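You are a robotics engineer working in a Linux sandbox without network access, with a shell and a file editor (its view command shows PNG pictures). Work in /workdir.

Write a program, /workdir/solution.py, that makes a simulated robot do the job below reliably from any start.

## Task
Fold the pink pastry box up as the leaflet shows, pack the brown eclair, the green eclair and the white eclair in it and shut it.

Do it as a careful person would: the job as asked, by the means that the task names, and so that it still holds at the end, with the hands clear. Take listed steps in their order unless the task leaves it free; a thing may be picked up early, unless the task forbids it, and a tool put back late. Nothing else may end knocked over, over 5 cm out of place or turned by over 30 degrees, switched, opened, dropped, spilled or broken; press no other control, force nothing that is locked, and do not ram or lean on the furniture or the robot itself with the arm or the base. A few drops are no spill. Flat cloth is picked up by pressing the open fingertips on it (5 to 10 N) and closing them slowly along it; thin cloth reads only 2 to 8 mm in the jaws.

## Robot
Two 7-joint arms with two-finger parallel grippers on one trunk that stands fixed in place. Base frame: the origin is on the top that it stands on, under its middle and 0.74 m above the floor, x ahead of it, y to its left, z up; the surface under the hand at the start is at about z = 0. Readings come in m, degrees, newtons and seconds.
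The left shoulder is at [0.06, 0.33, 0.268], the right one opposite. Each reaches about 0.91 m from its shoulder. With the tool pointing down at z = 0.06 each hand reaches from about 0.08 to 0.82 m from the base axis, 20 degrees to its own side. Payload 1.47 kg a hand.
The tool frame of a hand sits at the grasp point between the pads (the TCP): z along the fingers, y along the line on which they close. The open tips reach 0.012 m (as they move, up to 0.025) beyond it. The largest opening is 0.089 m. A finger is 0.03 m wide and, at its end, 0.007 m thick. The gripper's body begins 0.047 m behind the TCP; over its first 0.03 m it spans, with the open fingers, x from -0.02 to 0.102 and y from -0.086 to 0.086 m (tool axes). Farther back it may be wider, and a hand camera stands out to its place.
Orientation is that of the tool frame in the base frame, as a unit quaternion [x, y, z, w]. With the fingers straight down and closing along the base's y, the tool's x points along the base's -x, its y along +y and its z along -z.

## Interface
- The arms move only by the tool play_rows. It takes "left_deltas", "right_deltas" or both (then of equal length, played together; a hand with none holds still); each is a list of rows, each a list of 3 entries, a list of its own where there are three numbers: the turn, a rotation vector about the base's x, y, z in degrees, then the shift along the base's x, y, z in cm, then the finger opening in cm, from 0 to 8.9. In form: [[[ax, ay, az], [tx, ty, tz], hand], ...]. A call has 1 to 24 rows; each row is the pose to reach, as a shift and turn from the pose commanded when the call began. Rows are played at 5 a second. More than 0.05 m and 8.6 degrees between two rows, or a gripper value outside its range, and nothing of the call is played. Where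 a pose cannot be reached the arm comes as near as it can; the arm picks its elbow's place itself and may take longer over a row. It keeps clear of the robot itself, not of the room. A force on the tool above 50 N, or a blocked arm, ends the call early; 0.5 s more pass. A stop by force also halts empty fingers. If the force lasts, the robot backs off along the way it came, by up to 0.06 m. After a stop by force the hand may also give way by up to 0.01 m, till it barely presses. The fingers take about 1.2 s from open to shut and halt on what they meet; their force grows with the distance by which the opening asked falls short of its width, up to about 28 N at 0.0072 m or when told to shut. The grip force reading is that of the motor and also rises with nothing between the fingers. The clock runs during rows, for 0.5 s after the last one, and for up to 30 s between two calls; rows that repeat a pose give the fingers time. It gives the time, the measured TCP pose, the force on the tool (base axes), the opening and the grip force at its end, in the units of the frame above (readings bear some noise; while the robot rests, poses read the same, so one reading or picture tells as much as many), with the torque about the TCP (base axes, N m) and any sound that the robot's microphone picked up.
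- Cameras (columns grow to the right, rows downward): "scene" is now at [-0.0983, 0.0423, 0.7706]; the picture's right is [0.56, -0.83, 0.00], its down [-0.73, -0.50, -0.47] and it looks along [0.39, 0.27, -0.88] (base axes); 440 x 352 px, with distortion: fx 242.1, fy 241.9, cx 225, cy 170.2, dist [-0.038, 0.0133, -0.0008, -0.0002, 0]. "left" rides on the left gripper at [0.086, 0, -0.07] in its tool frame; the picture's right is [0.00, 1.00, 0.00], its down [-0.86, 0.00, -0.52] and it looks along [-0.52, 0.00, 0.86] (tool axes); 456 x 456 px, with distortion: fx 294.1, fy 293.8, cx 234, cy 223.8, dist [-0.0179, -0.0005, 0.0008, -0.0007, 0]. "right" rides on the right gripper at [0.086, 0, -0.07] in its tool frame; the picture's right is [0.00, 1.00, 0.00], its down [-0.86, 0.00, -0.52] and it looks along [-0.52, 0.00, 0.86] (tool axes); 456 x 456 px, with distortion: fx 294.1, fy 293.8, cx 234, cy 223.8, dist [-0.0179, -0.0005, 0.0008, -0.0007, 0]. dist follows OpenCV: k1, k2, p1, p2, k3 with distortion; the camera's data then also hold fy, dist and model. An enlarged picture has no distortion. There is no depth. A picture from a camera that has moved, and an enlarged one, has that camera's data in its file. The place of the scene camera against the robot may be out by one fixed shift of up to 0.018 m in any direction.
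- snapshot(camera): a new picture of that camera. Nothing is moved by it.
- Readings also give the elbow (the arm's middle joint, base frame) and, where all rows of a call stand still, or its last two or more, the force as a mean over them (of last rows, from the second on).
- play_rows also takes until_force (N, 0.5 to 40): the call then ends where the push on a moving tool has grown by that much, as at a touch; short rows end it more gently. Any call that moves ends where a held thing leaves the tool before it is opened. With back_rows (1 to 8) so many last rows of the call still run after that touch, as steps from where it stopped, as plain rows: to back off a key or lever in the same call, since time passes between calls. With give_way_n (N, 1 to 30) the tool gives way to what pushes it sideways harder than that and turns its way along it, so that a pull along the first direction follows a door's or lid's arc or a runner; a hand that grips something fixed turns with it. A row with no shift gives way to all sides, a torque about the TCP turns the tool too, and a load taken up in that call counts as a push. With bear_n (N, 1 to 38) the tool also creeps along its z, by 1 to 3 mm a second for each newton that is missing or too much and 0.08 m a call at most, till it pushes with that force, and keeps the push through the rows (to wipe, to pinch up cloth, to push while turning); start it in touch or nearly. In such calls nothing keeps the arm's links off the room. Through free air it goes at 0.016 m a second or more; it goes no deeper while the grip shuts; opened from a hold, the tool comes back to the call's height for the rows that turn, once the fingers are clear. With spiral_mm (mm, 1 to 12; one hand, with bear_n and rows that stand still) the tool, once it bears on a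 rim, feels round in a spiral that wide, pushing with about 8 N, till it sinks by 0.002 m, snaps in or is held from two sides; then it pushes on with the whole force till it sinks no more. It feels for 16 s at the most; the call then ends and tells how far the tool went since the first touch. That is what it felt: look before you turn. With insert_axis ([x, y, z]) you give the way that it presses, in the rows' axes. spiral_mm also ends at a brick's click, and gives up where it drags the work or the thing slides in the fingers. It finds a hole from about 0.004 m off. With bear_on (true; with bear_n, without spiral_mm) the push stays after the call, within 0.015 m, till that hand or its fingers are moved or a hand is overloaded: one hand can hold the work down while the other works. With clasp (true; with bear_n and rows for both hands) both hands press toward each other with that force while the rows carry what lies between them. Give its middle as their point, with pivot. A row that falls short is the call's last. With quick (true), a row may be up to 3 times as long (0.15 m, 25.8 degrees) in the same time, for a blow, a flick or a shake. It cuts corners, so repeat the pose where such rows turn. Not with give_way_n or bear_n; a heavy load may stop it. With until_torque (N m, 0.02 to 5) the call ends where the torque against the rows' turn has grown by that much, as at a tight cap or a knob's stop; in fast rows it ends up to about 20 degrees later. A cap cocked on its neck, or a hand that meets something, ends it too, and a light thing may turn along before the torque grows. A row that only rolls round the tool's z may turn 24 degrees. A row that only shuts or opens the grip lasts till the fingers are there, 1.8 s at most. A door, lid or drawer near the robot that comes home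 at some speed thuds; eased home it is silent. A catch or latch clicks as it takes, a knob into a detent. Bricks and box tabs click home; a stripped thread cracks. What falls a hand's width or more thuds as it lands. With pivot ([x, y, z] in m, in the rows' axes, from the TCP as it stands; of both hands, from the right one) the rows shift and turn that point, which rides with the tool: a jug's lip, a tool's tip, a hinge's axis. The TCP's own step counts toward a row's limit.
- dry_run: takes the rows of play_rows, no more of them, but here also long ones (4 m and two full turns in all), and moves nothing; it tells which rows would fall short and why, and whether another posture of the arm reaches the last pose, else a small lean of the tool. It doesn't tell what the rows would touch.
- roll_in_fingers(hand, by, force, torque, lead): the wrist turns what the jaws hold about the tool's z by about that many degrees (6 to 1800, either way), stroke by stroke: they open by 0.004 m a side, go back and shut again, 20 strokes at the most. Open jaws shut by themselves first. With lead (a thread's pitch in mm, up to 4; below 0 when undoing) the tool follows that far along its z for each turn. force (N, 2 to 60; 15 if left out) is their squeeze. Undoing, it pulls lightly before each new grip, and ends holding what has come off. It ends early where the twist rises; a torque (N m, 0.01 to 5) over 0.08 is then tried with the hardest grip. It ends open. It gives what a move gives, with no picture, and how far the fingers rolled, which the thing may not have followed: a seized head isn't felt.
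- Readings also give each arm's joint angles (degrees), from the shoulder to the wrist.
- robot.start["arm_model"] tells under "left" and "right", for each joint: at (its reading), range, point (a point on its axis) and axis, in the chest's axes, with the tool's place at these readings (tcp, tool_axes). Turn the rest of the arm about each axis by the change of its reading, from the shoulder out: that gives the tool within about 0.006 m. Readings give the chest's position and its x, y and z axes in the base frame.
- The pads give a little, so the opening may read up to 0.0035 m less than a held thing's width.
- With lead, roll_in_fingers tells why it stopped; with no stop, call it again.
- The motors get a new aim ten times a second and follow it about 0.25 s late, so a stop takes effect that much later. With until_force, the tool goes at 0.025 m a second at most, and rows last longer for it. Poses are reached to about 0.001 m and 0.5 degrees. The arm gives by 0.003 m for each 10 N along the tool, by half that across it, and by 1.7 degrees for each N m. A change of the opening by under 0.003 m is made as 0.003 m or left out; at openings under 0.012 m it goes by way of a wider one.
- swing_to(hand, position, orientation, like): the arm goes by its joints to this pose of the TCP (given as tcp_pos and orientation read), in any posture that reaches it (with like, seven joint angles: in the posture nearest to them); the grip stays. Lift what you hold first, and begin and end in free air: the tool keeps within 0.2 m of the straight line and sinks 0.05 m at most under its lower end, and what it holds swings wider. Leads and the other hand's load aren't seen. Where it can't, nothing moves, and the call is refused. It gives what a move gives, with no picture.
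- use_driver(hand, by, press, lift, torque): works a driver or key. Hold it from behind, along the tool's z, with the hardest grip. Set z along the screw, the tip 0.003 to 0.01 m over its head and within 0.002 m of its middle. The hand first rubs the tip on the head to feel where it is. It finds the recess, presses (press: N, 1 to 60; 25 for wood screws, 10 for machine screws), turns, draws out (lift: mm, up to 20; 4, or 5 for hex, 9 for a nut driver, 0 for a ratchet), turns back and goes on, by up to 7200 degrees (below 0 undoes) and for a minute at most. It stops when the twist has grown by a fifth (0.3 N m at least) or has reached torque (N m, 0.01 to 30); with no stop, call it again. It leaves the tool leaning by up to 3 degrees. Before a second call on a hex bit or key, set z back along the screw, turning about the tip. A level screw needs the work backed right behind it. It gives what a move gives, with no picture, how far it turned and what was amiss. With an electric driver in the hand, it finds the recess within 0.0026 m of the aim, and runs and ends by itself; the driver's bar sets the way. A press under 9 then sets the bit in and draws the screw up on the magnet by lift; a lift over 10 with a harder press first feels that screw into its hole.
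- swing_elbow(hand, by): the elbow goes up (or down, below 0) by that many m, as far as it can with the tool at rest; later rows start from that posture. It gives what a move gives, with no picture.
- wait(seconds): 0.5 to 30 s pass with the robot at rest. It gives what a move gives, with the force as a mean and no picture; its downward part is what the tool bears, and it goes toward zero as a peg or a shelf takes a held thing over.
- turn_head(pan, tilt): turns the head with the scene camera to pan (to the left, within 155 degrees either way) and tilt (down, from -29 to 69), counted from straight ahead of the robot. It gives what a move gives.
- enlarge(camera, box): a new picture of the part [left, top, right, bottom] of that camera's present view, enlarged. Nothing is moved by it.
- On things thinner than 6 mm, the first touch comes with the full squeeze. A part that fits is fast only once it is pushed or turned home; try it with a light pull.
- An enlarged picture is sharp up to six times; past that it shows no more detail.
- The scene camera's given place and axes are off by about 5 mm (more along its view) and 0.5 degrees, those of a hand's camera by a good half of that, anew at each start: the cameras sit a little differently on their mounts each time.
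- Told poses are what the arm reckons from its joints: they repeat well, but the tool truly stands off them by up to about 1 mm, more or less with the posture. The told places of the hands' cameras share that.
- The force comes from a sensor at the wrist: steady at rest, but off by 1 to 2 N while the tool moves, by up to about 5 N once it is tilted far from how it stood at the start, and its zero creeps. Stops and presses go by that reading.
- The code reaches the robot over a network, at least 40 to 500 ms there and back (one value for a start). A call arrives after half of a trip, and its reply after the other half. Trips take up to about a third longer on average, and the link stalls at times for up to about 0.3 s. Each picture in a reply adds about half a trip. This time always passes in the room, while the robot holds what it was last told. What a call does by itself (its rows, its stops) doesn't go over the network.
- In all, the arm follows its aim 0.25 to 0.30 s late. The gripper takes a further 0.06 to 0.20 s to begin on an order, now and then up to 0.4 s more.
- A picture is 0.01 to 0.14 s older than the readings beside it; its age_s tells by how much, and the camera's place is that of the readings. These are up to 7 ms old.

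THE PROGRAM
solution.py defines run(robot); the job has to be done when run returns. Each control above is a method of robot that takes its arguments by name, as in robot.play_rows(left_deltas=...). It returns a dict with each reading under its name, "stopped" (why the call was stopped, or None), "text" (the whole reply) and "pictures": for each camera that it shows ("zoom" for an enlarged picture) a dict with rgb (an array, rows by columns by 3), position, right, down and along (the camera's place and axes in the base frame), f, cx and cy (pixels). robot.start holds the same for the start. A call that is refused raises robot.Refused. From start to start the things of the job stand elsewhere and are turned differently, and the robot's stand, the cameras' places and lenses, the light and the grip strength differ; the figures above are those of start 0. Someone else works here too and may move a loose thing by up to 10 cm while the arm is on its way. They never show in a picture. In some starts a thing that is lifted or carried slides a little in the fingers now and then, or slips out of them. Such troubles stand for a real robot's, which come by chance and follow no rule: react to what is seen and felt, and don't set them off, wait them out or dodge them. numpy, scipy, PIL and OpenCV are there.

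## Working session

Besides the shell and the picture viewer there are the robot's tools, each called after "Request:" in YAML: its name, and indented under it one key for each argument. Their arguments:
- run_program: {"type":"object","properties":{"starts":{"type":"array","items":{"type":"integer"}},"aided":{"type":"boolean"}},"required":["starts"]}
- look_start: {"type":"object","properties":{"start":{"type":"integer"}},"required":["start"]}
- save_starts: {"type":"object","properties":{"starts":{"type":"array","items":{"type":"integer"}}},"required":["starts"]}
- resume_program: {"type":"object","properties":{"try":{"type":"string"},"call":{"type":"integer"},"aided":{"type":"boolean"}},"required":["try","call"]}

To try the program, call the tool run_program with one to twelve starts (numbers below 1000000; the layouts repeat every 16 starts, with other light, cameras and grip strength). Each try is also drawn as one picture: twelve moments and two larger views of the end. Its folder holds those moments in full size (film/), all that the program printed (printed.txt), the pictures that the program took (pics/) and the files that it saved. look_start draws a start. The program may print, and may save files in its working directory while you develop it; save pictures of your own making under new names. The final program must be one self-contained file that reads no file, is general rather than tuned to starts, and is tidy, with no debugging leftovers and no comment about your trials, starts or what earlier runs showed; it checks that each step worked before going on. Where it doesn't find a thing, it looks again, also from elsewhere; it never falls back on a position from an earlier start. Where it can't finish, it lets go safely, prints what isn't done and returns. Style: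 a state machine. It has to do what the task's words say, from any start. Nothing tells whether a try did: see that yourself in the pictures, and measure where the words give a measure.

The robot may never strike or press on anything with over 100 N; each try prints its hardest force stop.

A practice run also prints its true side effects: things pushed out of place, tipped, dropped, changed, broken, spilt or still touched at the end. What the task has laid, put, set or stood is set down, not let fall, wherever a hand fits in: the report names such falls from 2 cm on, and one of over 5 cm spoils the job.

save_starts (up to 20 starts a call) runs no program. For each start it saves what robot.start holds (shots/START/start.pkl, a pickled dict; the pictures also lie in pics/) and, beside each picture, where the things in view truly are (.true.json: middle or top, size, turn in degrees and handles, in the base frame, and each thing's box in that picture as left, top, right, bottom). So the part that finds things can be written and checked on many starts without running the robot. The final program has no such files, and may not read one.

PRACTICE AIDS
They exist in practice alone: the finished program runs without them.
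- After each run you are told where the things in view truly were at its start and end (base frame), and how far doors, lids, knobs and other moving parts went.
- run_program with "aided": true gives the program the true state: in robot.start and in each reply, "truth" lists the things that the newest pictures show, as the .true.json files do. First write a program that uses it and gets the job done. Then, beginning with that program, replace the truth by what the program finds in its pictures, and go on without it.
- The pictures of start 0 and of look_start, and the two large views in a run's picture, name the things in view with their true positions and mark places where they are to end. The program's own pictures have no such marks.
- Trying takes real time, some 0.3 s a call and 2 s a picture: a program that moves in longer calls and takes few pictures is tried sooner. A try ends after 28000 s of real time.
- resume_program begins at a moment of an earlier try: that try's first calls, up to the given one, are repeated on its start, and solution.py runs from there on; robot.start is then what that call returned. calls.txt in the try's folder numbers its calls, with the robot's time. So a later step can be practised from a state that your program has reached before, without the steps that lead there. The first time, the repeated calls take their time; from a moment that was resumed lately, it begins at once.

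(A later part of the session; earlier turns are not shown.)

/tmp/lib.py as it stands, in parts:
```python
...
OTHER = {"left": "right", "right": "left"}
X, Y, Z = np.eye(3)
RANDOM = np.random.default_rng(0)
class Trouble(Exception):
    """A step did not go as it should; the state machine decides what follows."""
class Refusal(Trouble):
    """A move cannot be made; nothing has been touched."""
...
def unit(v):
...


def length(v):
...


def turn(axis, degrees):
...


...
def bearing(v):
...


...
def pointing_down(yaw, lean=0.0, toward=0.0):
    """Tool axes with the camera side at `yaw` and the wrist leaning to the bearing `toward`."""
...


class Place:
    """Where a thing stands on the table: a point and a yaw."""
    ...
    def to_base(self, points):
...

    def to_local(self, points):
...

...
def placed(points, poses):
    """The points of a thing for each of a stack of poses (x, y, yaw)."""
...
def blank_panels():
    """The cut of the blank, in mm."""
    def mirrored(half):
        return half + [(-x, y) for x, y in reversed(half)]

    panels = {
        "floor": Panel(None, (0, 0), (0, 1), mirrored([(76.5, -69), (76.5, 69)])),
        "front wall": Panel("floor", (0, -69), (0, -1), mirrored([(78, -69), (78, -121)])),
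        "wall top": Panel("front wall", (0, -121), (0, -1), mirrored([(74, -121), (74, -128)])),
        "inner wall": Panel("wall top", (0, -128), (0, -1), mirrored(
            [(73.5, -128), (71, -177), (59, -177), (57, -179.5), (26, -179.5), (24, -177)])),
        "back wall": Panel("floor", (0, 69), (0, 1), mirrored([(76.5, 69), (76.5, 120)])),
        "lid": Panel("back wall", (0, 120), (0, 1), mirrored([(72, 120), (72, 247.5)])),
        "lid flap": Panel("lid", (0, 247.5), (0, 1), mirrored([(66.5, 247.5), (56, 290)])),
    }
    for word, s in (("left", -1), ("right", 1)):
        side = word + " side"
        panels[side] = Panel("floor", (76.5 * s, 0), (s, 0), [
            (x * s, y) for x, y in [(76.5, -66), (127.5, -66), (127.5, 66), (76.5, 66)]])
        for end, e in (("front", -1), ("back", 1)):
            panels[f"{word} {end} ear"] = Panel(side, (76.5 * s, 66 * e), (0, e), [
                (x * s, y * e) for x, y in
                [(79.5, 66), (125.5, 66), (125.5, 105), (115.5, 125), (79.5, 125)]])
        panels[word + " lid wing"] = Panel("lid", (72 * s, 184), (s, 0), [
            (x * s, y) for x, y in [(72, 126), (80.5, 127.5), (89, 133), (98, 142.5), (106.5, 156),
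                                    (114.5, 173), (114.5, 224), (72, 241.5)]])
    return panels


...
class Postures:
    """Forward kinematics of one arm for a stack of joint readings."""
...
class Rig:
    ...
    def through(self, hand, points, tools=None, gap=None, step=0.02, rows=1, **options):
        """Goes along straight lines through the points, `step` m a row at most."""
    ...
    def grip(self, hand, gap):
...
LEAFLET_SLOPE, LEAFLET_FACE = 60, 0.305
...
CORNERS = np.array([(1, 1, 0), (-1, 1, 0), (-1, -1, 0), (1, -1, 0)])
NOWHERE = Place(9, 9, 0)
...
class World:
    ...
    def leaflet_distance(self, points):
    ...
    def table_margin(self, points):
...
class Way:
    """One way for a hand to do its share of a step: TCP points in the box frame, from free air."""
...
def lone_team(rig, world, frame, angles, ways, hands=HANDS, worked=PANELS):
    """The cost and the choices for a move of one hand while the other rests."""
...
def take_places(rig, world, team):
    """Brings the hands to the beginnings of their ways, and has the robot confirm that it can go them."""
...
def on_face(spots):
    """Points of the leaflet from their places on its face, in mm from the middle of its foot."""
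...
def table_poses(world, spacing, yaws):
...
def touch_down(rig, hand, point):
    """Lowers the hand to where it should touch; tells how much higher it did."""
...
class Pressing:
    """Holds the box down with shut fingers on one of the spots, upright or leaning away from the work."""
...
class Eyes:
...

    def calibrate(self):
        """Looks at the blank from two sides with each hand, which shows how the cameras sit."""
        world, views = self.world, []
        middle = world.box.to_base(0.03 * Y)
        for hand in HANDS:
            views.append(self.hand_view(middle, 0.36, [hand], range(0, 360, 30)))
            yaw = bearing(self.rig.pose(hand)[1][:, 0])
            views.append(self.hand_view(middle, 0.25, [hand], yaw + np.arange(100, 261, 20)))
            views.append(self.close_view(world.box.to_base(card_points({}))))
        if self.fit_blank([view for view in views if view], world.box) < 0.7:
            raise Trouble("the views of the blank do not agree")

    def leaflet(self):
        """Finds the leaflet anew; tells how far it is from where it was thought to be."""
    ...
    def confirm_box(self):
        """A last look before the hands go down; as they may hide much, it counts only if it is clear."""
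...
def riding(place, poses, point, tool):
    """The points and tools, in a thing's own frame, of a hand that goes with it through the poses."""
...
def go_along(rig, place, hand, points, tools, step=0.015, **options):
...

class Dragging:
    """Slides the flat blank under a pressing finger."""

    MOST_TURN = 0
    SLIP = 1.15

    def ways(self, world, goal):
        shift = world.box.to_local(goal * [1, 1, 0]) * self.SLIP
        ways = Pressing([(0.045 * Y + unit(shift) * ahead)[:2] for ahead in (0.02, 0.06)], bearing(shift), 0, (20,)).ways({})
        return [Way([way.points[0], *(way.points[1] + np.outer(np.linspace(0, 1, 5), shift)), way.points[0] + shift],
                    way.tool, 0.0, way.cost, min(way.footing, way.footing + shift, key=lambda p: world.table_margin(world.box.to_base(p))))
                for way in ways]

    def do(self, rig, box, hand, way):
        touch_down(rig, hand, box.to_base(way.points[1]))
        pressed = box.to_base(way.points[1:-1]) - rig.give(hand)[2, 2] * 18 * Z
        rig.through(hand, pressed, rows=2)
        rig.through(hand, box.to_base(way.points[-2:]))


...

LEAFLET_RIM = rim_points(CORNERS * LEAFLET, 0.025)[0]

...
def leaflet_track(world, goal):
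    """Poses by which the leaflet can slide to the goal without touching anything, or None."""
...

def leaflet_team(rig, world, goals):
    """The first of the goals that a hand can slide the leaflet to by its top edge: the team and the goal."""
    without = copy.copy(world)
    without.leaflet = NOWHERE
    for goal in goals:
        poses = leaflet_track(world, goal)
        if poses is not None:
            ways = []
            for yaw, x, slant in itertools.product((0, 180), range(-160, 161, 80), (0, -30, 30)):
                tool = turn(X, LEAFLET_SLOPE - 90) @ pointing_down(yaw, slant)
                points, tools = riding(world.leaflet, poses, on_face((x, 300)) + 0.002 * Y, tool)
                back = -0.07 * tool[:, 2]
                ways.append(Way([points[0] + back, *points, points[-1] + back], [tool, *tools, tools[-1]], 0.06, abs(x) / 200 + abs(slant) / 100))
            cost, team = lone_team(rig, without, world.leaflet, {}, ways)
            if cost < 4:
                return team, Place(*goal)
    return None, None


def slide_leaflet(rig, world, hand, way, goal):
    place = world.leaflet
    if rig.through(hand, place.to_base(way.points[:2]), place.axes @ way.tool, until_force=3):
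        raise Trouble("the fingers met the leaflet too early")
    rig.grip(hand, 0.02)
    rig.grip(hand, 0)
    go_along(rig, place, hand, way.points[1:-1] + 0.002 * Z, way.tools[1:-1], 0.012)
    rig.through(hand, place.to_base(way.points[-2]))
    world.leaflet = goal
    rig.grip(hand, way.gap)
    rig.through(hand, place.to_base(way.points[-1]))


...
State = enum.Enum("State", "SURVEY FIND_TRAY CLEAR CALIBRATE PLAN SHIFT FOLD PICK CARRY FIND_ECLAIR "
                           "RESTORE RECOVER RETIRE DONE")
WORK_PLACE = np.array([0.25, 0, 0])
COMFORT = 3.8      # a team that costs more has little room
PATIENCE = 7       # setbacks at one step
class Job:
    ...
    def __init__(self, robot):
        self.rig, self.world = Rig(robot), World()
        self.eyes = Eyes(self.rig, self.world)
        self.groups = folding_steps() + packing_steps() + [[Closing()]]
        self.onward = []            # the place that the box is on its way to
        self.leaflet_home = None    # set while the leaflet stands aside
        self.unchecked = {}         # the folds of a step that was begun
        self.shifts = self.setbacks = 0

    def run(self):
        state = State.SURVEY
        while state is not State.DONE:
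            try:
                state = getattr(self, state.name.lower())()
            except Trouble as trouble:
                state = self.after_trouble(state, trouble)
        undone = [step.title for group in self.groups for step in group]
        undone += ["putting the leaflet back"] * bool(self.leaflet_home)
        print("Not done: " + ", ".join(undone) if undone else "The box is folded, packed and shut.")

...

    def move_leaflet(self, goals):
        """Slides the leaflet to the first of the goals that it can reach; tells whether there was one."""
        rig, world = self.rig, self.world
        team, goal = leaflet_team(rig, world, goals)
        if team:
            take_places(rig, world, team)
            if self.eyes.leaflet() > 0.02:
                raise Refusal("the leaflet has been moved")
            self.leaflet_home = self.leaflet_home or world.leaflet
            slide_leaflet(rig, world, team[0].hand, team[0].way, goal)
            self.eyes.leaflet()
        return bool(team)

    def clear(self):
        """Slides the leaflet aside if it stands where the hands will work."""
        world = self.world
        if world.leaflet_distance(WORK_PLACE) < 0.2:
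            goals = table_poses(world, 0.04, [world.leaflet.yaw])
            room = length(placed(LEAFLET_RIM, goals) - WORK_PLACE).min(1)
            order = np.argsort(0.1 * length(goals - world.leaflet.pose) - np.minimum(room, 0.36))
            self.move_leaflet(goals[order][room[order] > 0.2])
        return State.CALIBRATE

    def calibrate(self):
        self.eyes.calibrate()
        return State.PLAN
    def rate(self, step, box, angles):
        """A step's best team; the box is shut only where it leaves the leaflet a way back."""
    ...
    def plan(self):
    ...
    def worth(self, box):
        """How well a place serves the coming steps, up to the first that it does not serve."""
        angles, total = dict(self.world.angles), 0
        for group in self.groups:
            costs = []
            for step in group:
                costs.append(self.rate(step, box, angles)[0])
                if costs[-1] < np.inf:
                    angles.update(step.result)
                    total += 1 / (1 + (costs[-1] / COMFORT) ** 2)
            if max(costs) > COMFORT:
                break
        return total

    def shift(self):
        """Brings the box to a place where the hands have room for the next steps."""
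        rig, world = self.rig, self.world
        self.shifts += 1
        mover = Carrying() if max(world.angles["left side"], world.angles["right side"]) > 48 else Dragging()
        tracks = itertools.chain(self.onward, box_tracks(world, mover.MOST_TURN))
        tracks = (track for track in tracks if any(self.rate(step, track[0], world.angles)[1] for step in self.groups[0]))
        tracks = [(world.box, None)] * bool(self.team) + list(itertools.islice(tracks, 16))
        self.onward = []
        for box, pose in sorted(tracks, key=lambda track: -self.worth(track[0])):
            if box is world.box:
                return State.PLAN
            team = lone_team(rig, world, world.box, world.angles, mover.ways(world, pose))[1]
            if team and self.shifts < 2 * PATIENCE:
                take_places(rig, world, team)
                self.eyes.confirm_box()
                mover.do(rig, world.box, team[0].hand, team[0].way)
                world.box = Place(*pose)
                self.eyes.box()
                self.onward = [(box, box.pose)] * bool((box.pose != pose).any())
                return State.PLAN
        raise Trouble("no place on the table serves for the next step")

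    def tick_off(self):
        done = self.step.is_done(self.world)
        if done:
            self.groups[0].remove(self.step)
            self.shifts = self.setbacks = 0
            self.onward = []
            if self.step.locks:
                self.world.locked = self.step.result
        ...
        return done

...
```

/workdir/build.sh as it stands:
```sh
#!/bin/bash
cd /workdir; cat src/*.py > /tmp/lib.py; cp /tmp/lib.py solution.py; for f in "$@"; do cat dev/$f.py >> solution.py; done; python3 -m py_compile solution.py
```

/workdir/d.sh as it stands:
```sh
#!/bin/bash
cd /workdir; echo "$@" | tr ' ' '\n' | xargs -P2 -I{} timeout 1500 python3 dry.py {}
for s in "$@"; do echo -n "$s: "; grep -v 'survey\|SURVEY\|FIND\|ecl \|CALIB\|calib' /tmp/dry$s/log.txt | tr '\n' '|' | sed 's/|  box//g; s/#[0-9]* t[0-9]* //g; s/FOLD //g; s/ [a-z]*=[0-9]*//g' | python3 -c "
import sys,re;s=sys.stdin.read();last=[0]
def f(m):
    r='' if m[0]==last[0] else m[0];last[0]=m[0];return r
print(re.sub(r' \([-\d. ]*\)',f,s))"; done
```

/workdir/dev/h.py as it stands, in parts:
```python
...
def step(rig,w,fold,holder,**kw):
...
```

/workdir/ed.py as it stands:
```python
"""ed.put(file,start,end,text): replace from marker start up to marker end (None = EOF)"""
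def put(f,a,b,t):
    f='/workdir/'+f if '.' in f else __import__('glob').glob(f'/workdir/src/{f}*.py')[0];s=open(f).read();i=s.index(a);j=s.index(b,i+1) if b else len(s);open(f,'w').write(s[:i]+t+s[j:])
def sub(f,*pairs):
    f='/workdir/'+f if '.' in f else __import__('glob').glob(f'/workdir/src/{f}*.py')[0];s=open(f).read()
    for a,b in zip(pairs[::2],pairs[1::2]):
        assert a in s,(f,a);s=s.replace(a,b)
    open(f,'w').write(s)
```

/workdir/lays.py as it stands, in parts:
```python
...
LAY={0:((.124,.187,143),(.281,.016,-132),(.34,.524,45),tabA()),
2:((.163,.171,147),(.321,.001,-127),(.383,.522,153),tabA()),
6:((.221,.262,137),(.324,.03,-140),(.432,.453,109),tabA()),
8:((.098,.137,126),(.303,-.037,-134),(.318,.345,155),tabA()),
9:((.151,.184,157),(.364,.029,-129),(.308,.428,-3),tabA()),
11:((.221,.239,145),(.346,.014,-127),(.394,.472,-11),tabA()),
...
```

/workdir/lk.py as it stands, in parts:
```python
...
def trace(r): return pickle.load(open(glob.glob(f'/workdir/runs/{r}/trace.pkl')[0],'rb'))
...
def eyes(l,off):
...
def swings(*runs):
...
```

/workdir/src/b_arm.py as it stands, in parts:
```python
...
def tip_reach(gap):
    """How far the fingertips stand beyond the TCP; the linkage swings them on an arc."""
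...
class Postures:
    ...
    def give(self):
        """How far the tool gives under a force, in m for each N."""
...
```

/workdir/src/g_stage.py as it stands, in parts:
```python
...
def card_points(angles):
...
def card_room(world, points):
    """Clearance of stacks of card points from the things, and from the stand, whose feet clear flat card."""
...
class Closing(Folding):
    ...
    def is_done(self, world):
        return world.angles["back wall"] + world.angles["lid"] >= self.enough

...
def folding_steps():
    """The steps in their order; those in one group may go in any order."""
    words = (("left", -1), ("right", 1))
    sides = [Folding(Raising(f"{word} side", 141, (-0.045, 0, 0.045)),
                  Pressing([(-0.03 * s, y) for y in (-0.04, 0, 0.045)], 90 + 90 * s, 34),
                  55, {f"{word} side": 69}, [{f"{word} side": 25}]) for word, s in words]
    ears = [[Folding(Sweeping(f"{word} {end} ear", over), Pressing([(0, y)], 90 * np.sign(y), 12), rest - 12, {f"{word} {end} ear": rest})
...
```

```bash
cd /workdir; python3 - <<'E'
from ed import *
put('i','class Dragging:','LEAFLET_RIM =','''class Moving:
    """A means to move the box with one hand."""

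    def team(self, rig, world, start, goal):
        box = Place(*start)
        return lone_team(rig, world, box, world.angles, self.ways(world, box, goal))[1]


class Dragging(Moving):
    """Slides the flat blank under a pressing finger."""

    MOST_TURN = 0
    SLIP = 1.15

    def ways(self, world, box, goal):
        shift, ways = box.to_local(goal * [1, 1, 0]) * self.SLIP, []
        spots = [(0.045 * Y + unit(shift) * ahead)[:2] for ahead in (0.02, 0.06)]
        for way in Pressing(spots, bearing(shift), 0, (20,)).ways({}):
            line = way.footing + np.outer(np.linspace(0, 1, 5), shift)
            outmost = line[world.table_margin(box.to_base(line)).argmin()]
            ways.append(Way([way.points[0], *line, way.points[0] + shift], way.tool, 0.0, way.cost, outmost))
        return ways

    def do(self, rig, box, hand, way):
        touch_down(rig, hand, box.to_base(way.points[1]))
        pressed = box.to_base(way.points[1:-1]) - rig.give(hand)[2, 2] * 18 * Z
        rig.through(hand, pressed, rows=2)
        rig.through(hand, box.to_base(way.points[-2:]))


class Carrying(Moving):
    """Slides and turns the box by a raised side."""

    MOST_TURN = 90

    def ways(self, world, box, goal):
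        ways, (reach, height) = [], (0.0765, 0.035) if world.locked else (0.0785, 0.026)
        poses = np.linspace(box.pose, goal, 8)
        for (word, s), yaw, y in itertools.product(SIDES, (90, 270), (0, -0.025, 0.025)):
            if world.angles[word + " side"] > 48:
                pinch, tool = np.array([reach * s, y, height + tip_reach(0)]), pointing_down(yaw)
                points, tools = riding(box, poses, pinch, tool)
                above = riding(box, poses, pinch + (0.008 * s, 0, 0.055), tool)[0]
                ways.append(Way([above[0], *points, above[-1]], [tool, *tools, tools[-1]], 0.05, abs(y) * 10))
        return ways

    def do(self, rig, box, hand, way):
        if rig.through(hand, box.to_base(way.points[0] - 0.055 * Z), until_force=6):
            raise Trouble("the fingers met the box too early")
        rig.through(hand, box.to_base(way.points[1]), gap=0.02)
        rig.grip(hand, 0)
        go_along(rig, box, hand, way.points[2:-1], way.tools[2:-1])
        rig.through(hand, box.to_base(way.points[-1] - 0.055 * Z), gap=0.05, rows=4)
        rig.through(hand, box.to_base(way.points[-1]))


def pose_distance(a, b):
    return length(np.subtract(a, b) * (1, 1, 0.002))


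def box_poses(world, start, most_turn, count):
    """Poses that the box can be slid to from a pose on a straight way, the nearer ones mostly first."""
    poses = start + RANDOM.uniform(-1, 1, (40 * count, 3)) * (0.3, 0.3, most_turn)
    poses = poses[world.table_margin(placed(CORNERS * 0.05 + 0.01 * Y, poses)).min(1) > 0.01][:8 * count]
    card = card_points(world.angles)
    things, stand = card_room(world, Place(*start).to_base(card))
    for share in np.linspace(1, 0.1, 10):
        room = card_room(world, placed(card, start + (poses - start) * share))
        poses = poses[(room[0] > min(things - 0.003, 0.012)) & (room[1] > min(stand - 0.003, 0.005))]
    return poses[np.argsort(pose_distance(poses, start) + RANDOM.uniform(0, 0.5, len(poses)))][:count]


def box_tracks(rig, world, mover):
    """Ever longer tracks of poses to slide the box along; new legs begin far from where others have begun."""
    tracks, begun = [[world.box.pose]], [NOWHERE.pose]
    for count in [900] + [120] * 24:
        track = max(tracks, key=lambda track: pose_distance(begun, track[-1]).min() - 0.08 * len(track))
        begun.append(track[-1])
        if len(track) == 1 or mover.team(rig, world, *track[-2:]):
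            longer = [track + [pose] for pose in box_poses(world, track[-1], mover.MOST_TURN, count)]
            tracks += longer
            yield from longer


''')
put('i','def leaflet_team(','def slide_leaflet','''def leaflet_teams(rig, world, goals):
    """The cost, the team and the place for each of the goals that the leaflet has a free track to."""
    without = copy.copy(world)
    without.leaflet = NOWHERE
    for goal in goals:
        poses = leaflet_track(world, goal)
        if poses is not None:
            ways = []
            for yaw, x, slant in itertools.product((0, 180), range(-160, 161, 80), (0, -30, 30)):
                tool = turn(X, LEAFLET_SLOPE - 90) @ pointing_down(yaw, slant)
                points, tools = riding(world.leaflet, poses, on_face((x, 300)) + 0.002 * Y, tool)
                back = -0.07 * tool[:, 2]
                ways.append(Way([points[0] + back, *points, points[-1] + back], [tool, *tools, tools[-1]], 0.06,
                                abs(x) / 200 + abs(slant) / 100))
            yield *lone_team(rig, without, world.leaflet, {}, ways), Place(*goal)


''')
sub('a','X, Y, Z = np.eye(3)','SIDES = (("left", -1), ("right", 1))\nX, Y, Z = np.eye(3)','for word, s in (("left", -1), ("right", 1)):','for word, s in SIDES:')
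put('j','    def move_leaflet(','    def calibrate(','''    def move_leaflet(self, goals):
        """Slides the leaflet to one of the first goals that a hand can take it to; tells whether there was one."""
        rig, world = self.rig, self.world
        plans = itertools.islice((plan for plan in leaflet_teams(rig, world, goals) if plan[1]), 12)
        _, team, goal = min(plans, key=lambda plan: max(plan[0], COMFORT), default=[None] * 3)
        if team:
            take_places(rig, world, team)
            if self.eyes.leaflet() > 0.02:
                raise Refusal("the leaflet has been moved")
            self.leaflet_home = self.leaflet_home or world.leaflet
            slide_leaflet(rig, world, team[0].hand, team[0].way, goal)
            self.eyes.leaflet()
        return bool(team)

    def clear(self):
        """Slides the leaflet aside if it stands where the hands will work."""
        world = self.world
        if world.leaflet_distance(WORK_PLACE) < 0.16:
            goals = table_poses(world, 0.025, [world.leaflet.yaw])
            room = length(placed(LEAFLET_RIM, goals) - WORK_PLACE).min(1)
            order = np.argsort(0.1 * length(goals - world.leaflet.pose) - np.minimum(room, 0.36))
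            self.move_leaflet(goals[order][room[order] > 0.12])
        return State.CALIBRATE

''')
put('j','    def shift(self):','    def tick_off','''    def best_track(self, mover):
        """The poses that lead to the best of the places that serve the next step; none if the box is best left."""
        rig, world = self.rig, self.world
        found = [[world.box.pose]] * bool(self.team)
        for count, track in enumerate(box_tracks(rig, world, mover)):
            serves = any(self.rate(step, Place(*track[-1]), world.angles)[1] for step in self.groups[0])
            if serves and mover.team(rig, world, *track[-2:]):
                found.append(track)
            if len(found) > 16 or (found and count > 700):
                break
        if not found or self.shifts > 2 * PATIENCE:
            raise Trouble("no place on the table serves for the next step")
        return max(found, key=lambda track: self.worth(Place(*track[-1])) - 0.1 * len(track))[1:]

    def shift(self):
        """Brings the box a leg nearer to a place where the hands have room for the next steps."""
        rig, world = self.rig, self.world
        self.shifts += 1
        mover = Carrying() if max(world.angles["left side"], world.angles["right side"]) > 48 else Dragging()
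        poses, self.onward = self.onward, []
        if not (poses and mover.team(rig, world, world.box.pose, poses[0])):
            poses = self.best_track(mover)
        team = poses and mover.team(rig, world, world.box.pose, poses[0])
        if team:
            take_places(rig, world, team)
            self.eyes.confirm_box()
            mover.do(rig, world.box, team[0].hand, team[0].way)
            world.box = Place(*poses[0])
            self.eyes.box()
            self.onward = poses[1:]
        return State.PLAN

''')
sub('j','''        """How well a place serves the coming steps, up to the first that it does not serve."""
        angles, total = dict(self.world.angles), 0''','''        """How well a place serves the coming steps, up to the first that it does not; in front is better."""
        angles, total = dict(self.world.angles), 6 * min(box.origin[0] - 0.1, 0)''','# the place that the box is on its way to','# the poses that the box has yet to be brought through')
sub('g','return world.angles["back wall"] + world.angles["lid"] >= self.enough','return world.angles["back wall"] + world.angles["lid"] >= self.enough and world.angles["lid flap"] > 55',
'    words = (("left", -1), ("right", 1))\n','')
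s=open('src/g_stage.py').read().replace('in words]','in SIDES]');open('src/g_stage.py','w').write(s)
s=open('lays.py').read().rstrip()[:-1]+',\n5:((.147,-.176,0),(-.201,-.199,99),(.098,-.549,51),(-.145,-.19,90))}\nLAY[8]=LAY[8][:3]+((.226,.028,-135),)\n';open('lays.py','w').write(s)
E
./build.sh k; cat src/b_arm.py | sed -n 60,131p; ./py <<'E'
tr('067_start7',165,190);ang('067_start7',160,195)
E
```

```text
        self.elbow = shoulder + axes[3] @ UPPER_ARM
        wrist = self.elbow + axes[4] @ FOREARM
        self.tcp = wrist + axes[6] @ WRIST_TO_TCP
        self.tool = axes[7]
        self.axes = np.stack(axes, 1)
        self.origins = np.stack([shoulder] * 4 + [self.elbow, wrist, wrist, self.tcp], 1)

    def jacobian(self):
        spin = np.stack([self.axes[:, i + 1, :, 1 if i % 2 else 2] for i in range(7)], 1)
        spin = spin * JOINT_SIGN[self.hand][:, None]
        return transposed(np.concatenate([np.cross(spin, self.tcp[:, None] - self.origins[:, 1:]), spin], 2))

    def give(self):
        """How far the tool gives under a force, in m for each N."""
        jac, along = self.jacobian()[:, :3], self.tool[:, :, 2:]
        return jac / JOINT_STIFFNESS @ transposed(jac) + 1.4e-4 * np.eye(3) + 1e-4 * along @ transposed(along)

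    def spheres(self, gap):
        mirror = [1, 1 if self.hand == "left" else -1, 1]
        local = np.vstack([ARM_CENTRE * mirror, hand_centres(gap)])
        parts = [local[LINK == i] @ transposed(self.axes[:, i]) + self.origins[:, i, None] for i in range(8)]
        return np.concatenate(parts, 1)


def joint_margin(joints):
    return np.minimum(joints - JOINT_LOW, JOINT_HIGH - joints).min(-1)


def solve_postures(hand, points, tools, step=8):
    """All postures, by steps of the last joint, for a stack of poses; also the pose of each."""
    t7 = np.radians(np.arange(-164.0, 165, step))
    wrist_axes = np.reshape(tools, (-1, 1, 3, 3)) @ about(2, -t7 - np.pi)
    span = np.reshape(points, (-1, 1, 3)) - wrist_axes @ WRIST_TO_TCP - SHOULDER[hand]
    a, b = length(UPPER_ARM), length(FOREARM)
    bend = np.arctan2(UPPER_ARM[0], UPPER_ARM[2]) - np.arctan2(FOREARM[0], FOREARM[2])
    found = []
    with np.errstate(invalid="ignore"):
        t4 = np.arccos((length(span) ** 2 - a * a - b * b) / (2 * a * b)) + bend
        u = about(1, -t4) @ UPPER_ARM + FOREARM
        v = apply(transposed(wrist_axes), span)
        roll = np.arcsin(-v[..., 1] / u[..., 0])
        for t5, s in itertools.product((roll, np.pi - roll), (1, -1)):
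            t6 = np.arctan2(u[..., 0] * np.cos(t5), u[..., 2]) - np.arctan2(v[..., 0], v[..., 2])
            m = wrist_axes @ about(1, -t6) @ about(2, -t5) @ about(1, -t4)
            found.append(np.stack([np.arctan2(s * m[..., 1, 2], s * m[..., 0, 2]), s * np.arccos(m[..., 2, 2]),
                                   np.arctan2(s * m[..., 2, 1], -s * m[..., 2, 0]), t4, t5, t6, t7 + 0 * t4], -1))
        joints = wrap(np.degrees(np.concatenate(found, 1)) * JOINT_SIGN[hand])
        good = joint_margin(joints) > 8
    return joints[good], np.nonzero(good)[0]


def follow(hand, joints, points, tools):
    """The postures that the controller takes for nearby poses: the least joint motion."""
    for _ in range(8):
        arm = Postures(hand, joints)
        twist = np.cross(transposed(arm.tool), transposed(tools)).sum(-2) / 2
        miss = np.concatenate([points - arm.tcp, twist], 1)
        size = length(miss * [1, 1, 1, 0.2, 0.2, 0.2])
        miss *= 0.035 / np.maximum(size, 0.035)[:, None]
        jac = arm.jacobian()
        pull = np.linalg.solve(jac @ transposed(jac) + 1e-5 * np.eye(6), miss[..., None])
        joints = joints + np.degrees(transposed(jac) @ pull)[..., 0]
        if size.max() < 0.003:
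            break
    return joints, size < 0.003


def hull_gap(a, radius_a, b, radius_b):
    """The least distance between two (stacks of) sets of spheres."""
    squared = length(a)[..., :, None] ** 2 + length(b)[..., None, :] ** 2 - 2 * a @ transposed(b)
    return (np.sqrt(np.maximum(squared, 0)) - radius_a[:, None] - radius_b).min((-1, -2))

166 r 1 [ 86.2   0.9 105.4] F [-0. -0. -0.] 0 
182 l 4 [  -1.4 -141.3   35.9] F [-0. -0.  0.] 0 
183 l 10 [  -1.4 -141.5   30.4] F [-0. -0.  1.] 0 stopped in row 8 (
184 l 4 [  -1.  -141.    28.6] F [-1. -4.  9.] 0 
185 r 22 [-60.7  97.1 106.1] F [-1. -0.  0.] 0 
186 l 4 [  -1.4 -140.4   43.7] F [-0. -0.  0.] 0 
187 l 4 [  21.8 -155.5  105.8] F [-0. -0.  0.] 0 
162 box [-0.  -0.4  0.1] [181.9 130.6  31. ] fw0 wt-0 iw-0 ls71 lfe-1 lbe-1 rs72 rfe-1 rbe-14
178 conf [ 0.2 -0.4 -0.1] [181.8 130.6  31.1] fw0 wt-0 iw-0 ls71 lfe-1 lbe-1 rs72 rfe-1 rbe-16
187 box [ 0.1 -0.5 -0. ] [219.7 134.6  18.5] fw-0 wt-0 iw1 ls71 lfe-1 lbe3 rs70 rfe-1 rbe-16
190 box [ 0.2 -0.6 -0.1] [219.7 134.6  18.5] fw-0 wt-0 iw1 ls71 lfe-1 lbe3 rs70 rfe-1 rbe-16
```

```bash
cd /workdir; (./d.sh 8 5 > /tmp/d.out 2>&1 &) ; ./py <<'E'
R=[r.split('/')[1] for r in sorted(glob.glob('runs/06[5-7]*/trace.pkl'))];S=list(swings(*R));B=[s for s in S if s['bad']];print(len(S),len(B))
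for s in B[-22:]:
    a=Postures(s['h'],s['q']);print(s['r'][9:],s['n'],s['h'][0],*np.int32(s['q']),'|','REF' if s['refused'] else ' '.join(map(str,np.int32(s['got']-s['q']))),'|',*np.int32(a.tcp[0]*100),'z%.1f'%a.tool[0,2,2])
z=np.array([(Postures(s['h'],s['q']).tcp[0,2],Postures(s['h'],s['q']).tool[0,2,2],s['bad']) for s in S])
for k,b in((0,np.arange(0,1.01,.1)),(1,np.arange(-1,1.01,.25))): print(np.histogram(z[:,k],b)[0],np.histogram(z[z[:,2]>0,k],b)[0])
E
```

```text
2907 37
12 632 r 4 -27 -11 105 57 78 76 | 120 -17 -40 -47 95 -154 -128 | 45 -20 62 z-0.4
2 212 l -72 -18 -46 17 13 132 -23 | 7 0 8 -1 -12 0 3 | -6 43 78 z-0.7
2 280 l 109 -32 -76 136 74 -67 -84 | -3 5 0 0 1 5 2 | 55 35 29 z-0.5
2 457 r 77 39 -60 170 -69 -83 92 | -4 -4 2 0 0 4 -2 | 23 -7 7 z-0.7
2 459 l 60 -1 -48 89 -68 50 -59 | REF | 67 33 59 z-0.3
5 88 r 78 -79 40 145 141 -55 -69 | 21 16 0 3 -17 -17 21 | 8 -16 49 z0.0
5 90 r 89 -57 35 140 108 -51 -49 | 5 3 -1 0 -3 -5 2 | 5 -8 58 z0.2
6 76 l 7 -28 -13 102 -48 66 94 | -16 37 13 -56 192 -145 -194 | 46 54 61 z-0.5
7 54 l 127 -47 -72 149 -46 80 108 | -2 6 1 0 4 -3 -3 | 23 14 9 z-0.9
7 55 l 127 -47 -72 149 -46 80 108 | -2 6 1 0 3 -3 -3 | 23 14 9 z-0.9
7 56 l 127 -47 -72 149 -46 80 108 | -2 6 1 0 3 -3 -3 | 23 14 9 z-0.9
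8 110 l 79 -95 2 111 75 74 -35 | -72 25 -39 4 67 65 18 | -20 46 75 z0.1
8 113 l -43 -54 -50 120 142 69 5 | -17 13 5 1 8 9 13 | -14 66 80 z1.0
8 114 l -67 -39 -47 123 150 68 20 | -6 3 3 0 2 2 3 | -20 69 75 z0.9
8 268 l 39 -51 38 55 3 116 -103 | -91 35 -126 -5 -121 45 34 | -15 16 70 z-0.6
8 275 l 42 -69 51 82 40 94 -113 | 17 25 18 2 -33 -11 20 | -37 9 50 z-0.7
8 548 l 15 -53 24 58 -6 100 123 | 19 9 16 -1 -27 6 13 | 0 17 81 z-0.3
8 606 l 19 -63 72 88 27 74 -4 | 2 7 5 0 -9 -3 5 | -25 -13 41 z-0.7
8 607 l 28 -72 56 85 13 86 0 | 15 36 25 -1 -43 5 29 | -23 -1 53 z-0.4
8 627 l 46 -48 76 83 -35 95 24 | 2 11 9 -1 -11 6 6 | -22 3 59 z-0.1
8 664 r -81 -37 -50 77 55 141 40 | -5 4 -1 0 3 4 -3 | -1 -39 68 z-0.4
8 677 l 21 76 107 123 -54 15 23 | 21 -54 -54 -23 -45 -66 80 | -15 -19 45 z-0.1
[200 955 387 242 295 489 116 100  61  36] [ 4  1  3  1  4 10  7  5  2  0]
[2179  311  132   91   66   50   39   25] [ 5 10 11  4  5  0  0  2]
```

```bash
cd /workdir; for i in $(seq 56); do [ -s /tmp/d.out ] && break; sleep 10; done; cat /tmp/d.out; tail -n 2 /tmp/dry8/log.txt /tmp/dry5/log.txt
```

```text
The box is folded, packed and shut.
==> /tmp/dry8/log.txt <==
RETIRE #486 t815 
END t818 real 406 left 0

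==> /tmp/dry5/log.txt <==
  ecl bgw (37 2 0.0)
SHIFT #445 t727 
```

```bash
cd /workdir; sleep 100; cat /tmp/d.out | cut -c1-700; python3 - <<'E'
from ed import *
sub('j','undone = [step.title for group in self.groups for step in group]','undone = list(dict.fromkeys(step.title for group in self.groups for step in group))')
E
./build.sh k
```

```text
The box is folded, packed and shut.
The box is folded, packed and shut.
8:    (98 137 126.0) (303 -37 -134.0) (226 28 -135.0)|CLEAR |  lf (303 -37 -134.0)|  lf (544 240 -134.0)|SHIFT |rs 2  |ls 2  |rbe 1  |SHIFT |lbe 2  |lfe 1  |rfe 2  |fw 3  |iw 3  |lf 2  |rlw 2  |llw 2  |SHIFT |bw 2  |bw 2  |PICK |CARRY |PICK |CARRY |ftle 0|PICK |CARRY |SHIFT |l 2  |RESTORE |  lf|  lf|  lf (303 -37 -134.0)|RETIRE |END t818 real 406 left 0|
5:    (147 -176 0.0) (-201 -199 99.0) (-145 -190 90.0)|CLEAR |rs 2  |SHIFT |ls 1  |SHIFT |rbe 1  |lbe 2  |SHIFT |lfe 2  |rfe 2  |fw 2  |iw 4  |lf 2  |llw 2  |SHIFT |rlw 3  |SHIFT |bw 1  |bw 2  |SHIFT |PICK |CARRY |SHIFT |PICK |CARRY |ftle 0|PICK |CARRY |l 3  |RESTORE |RETIRE |END t870 real 444 left 0|
```

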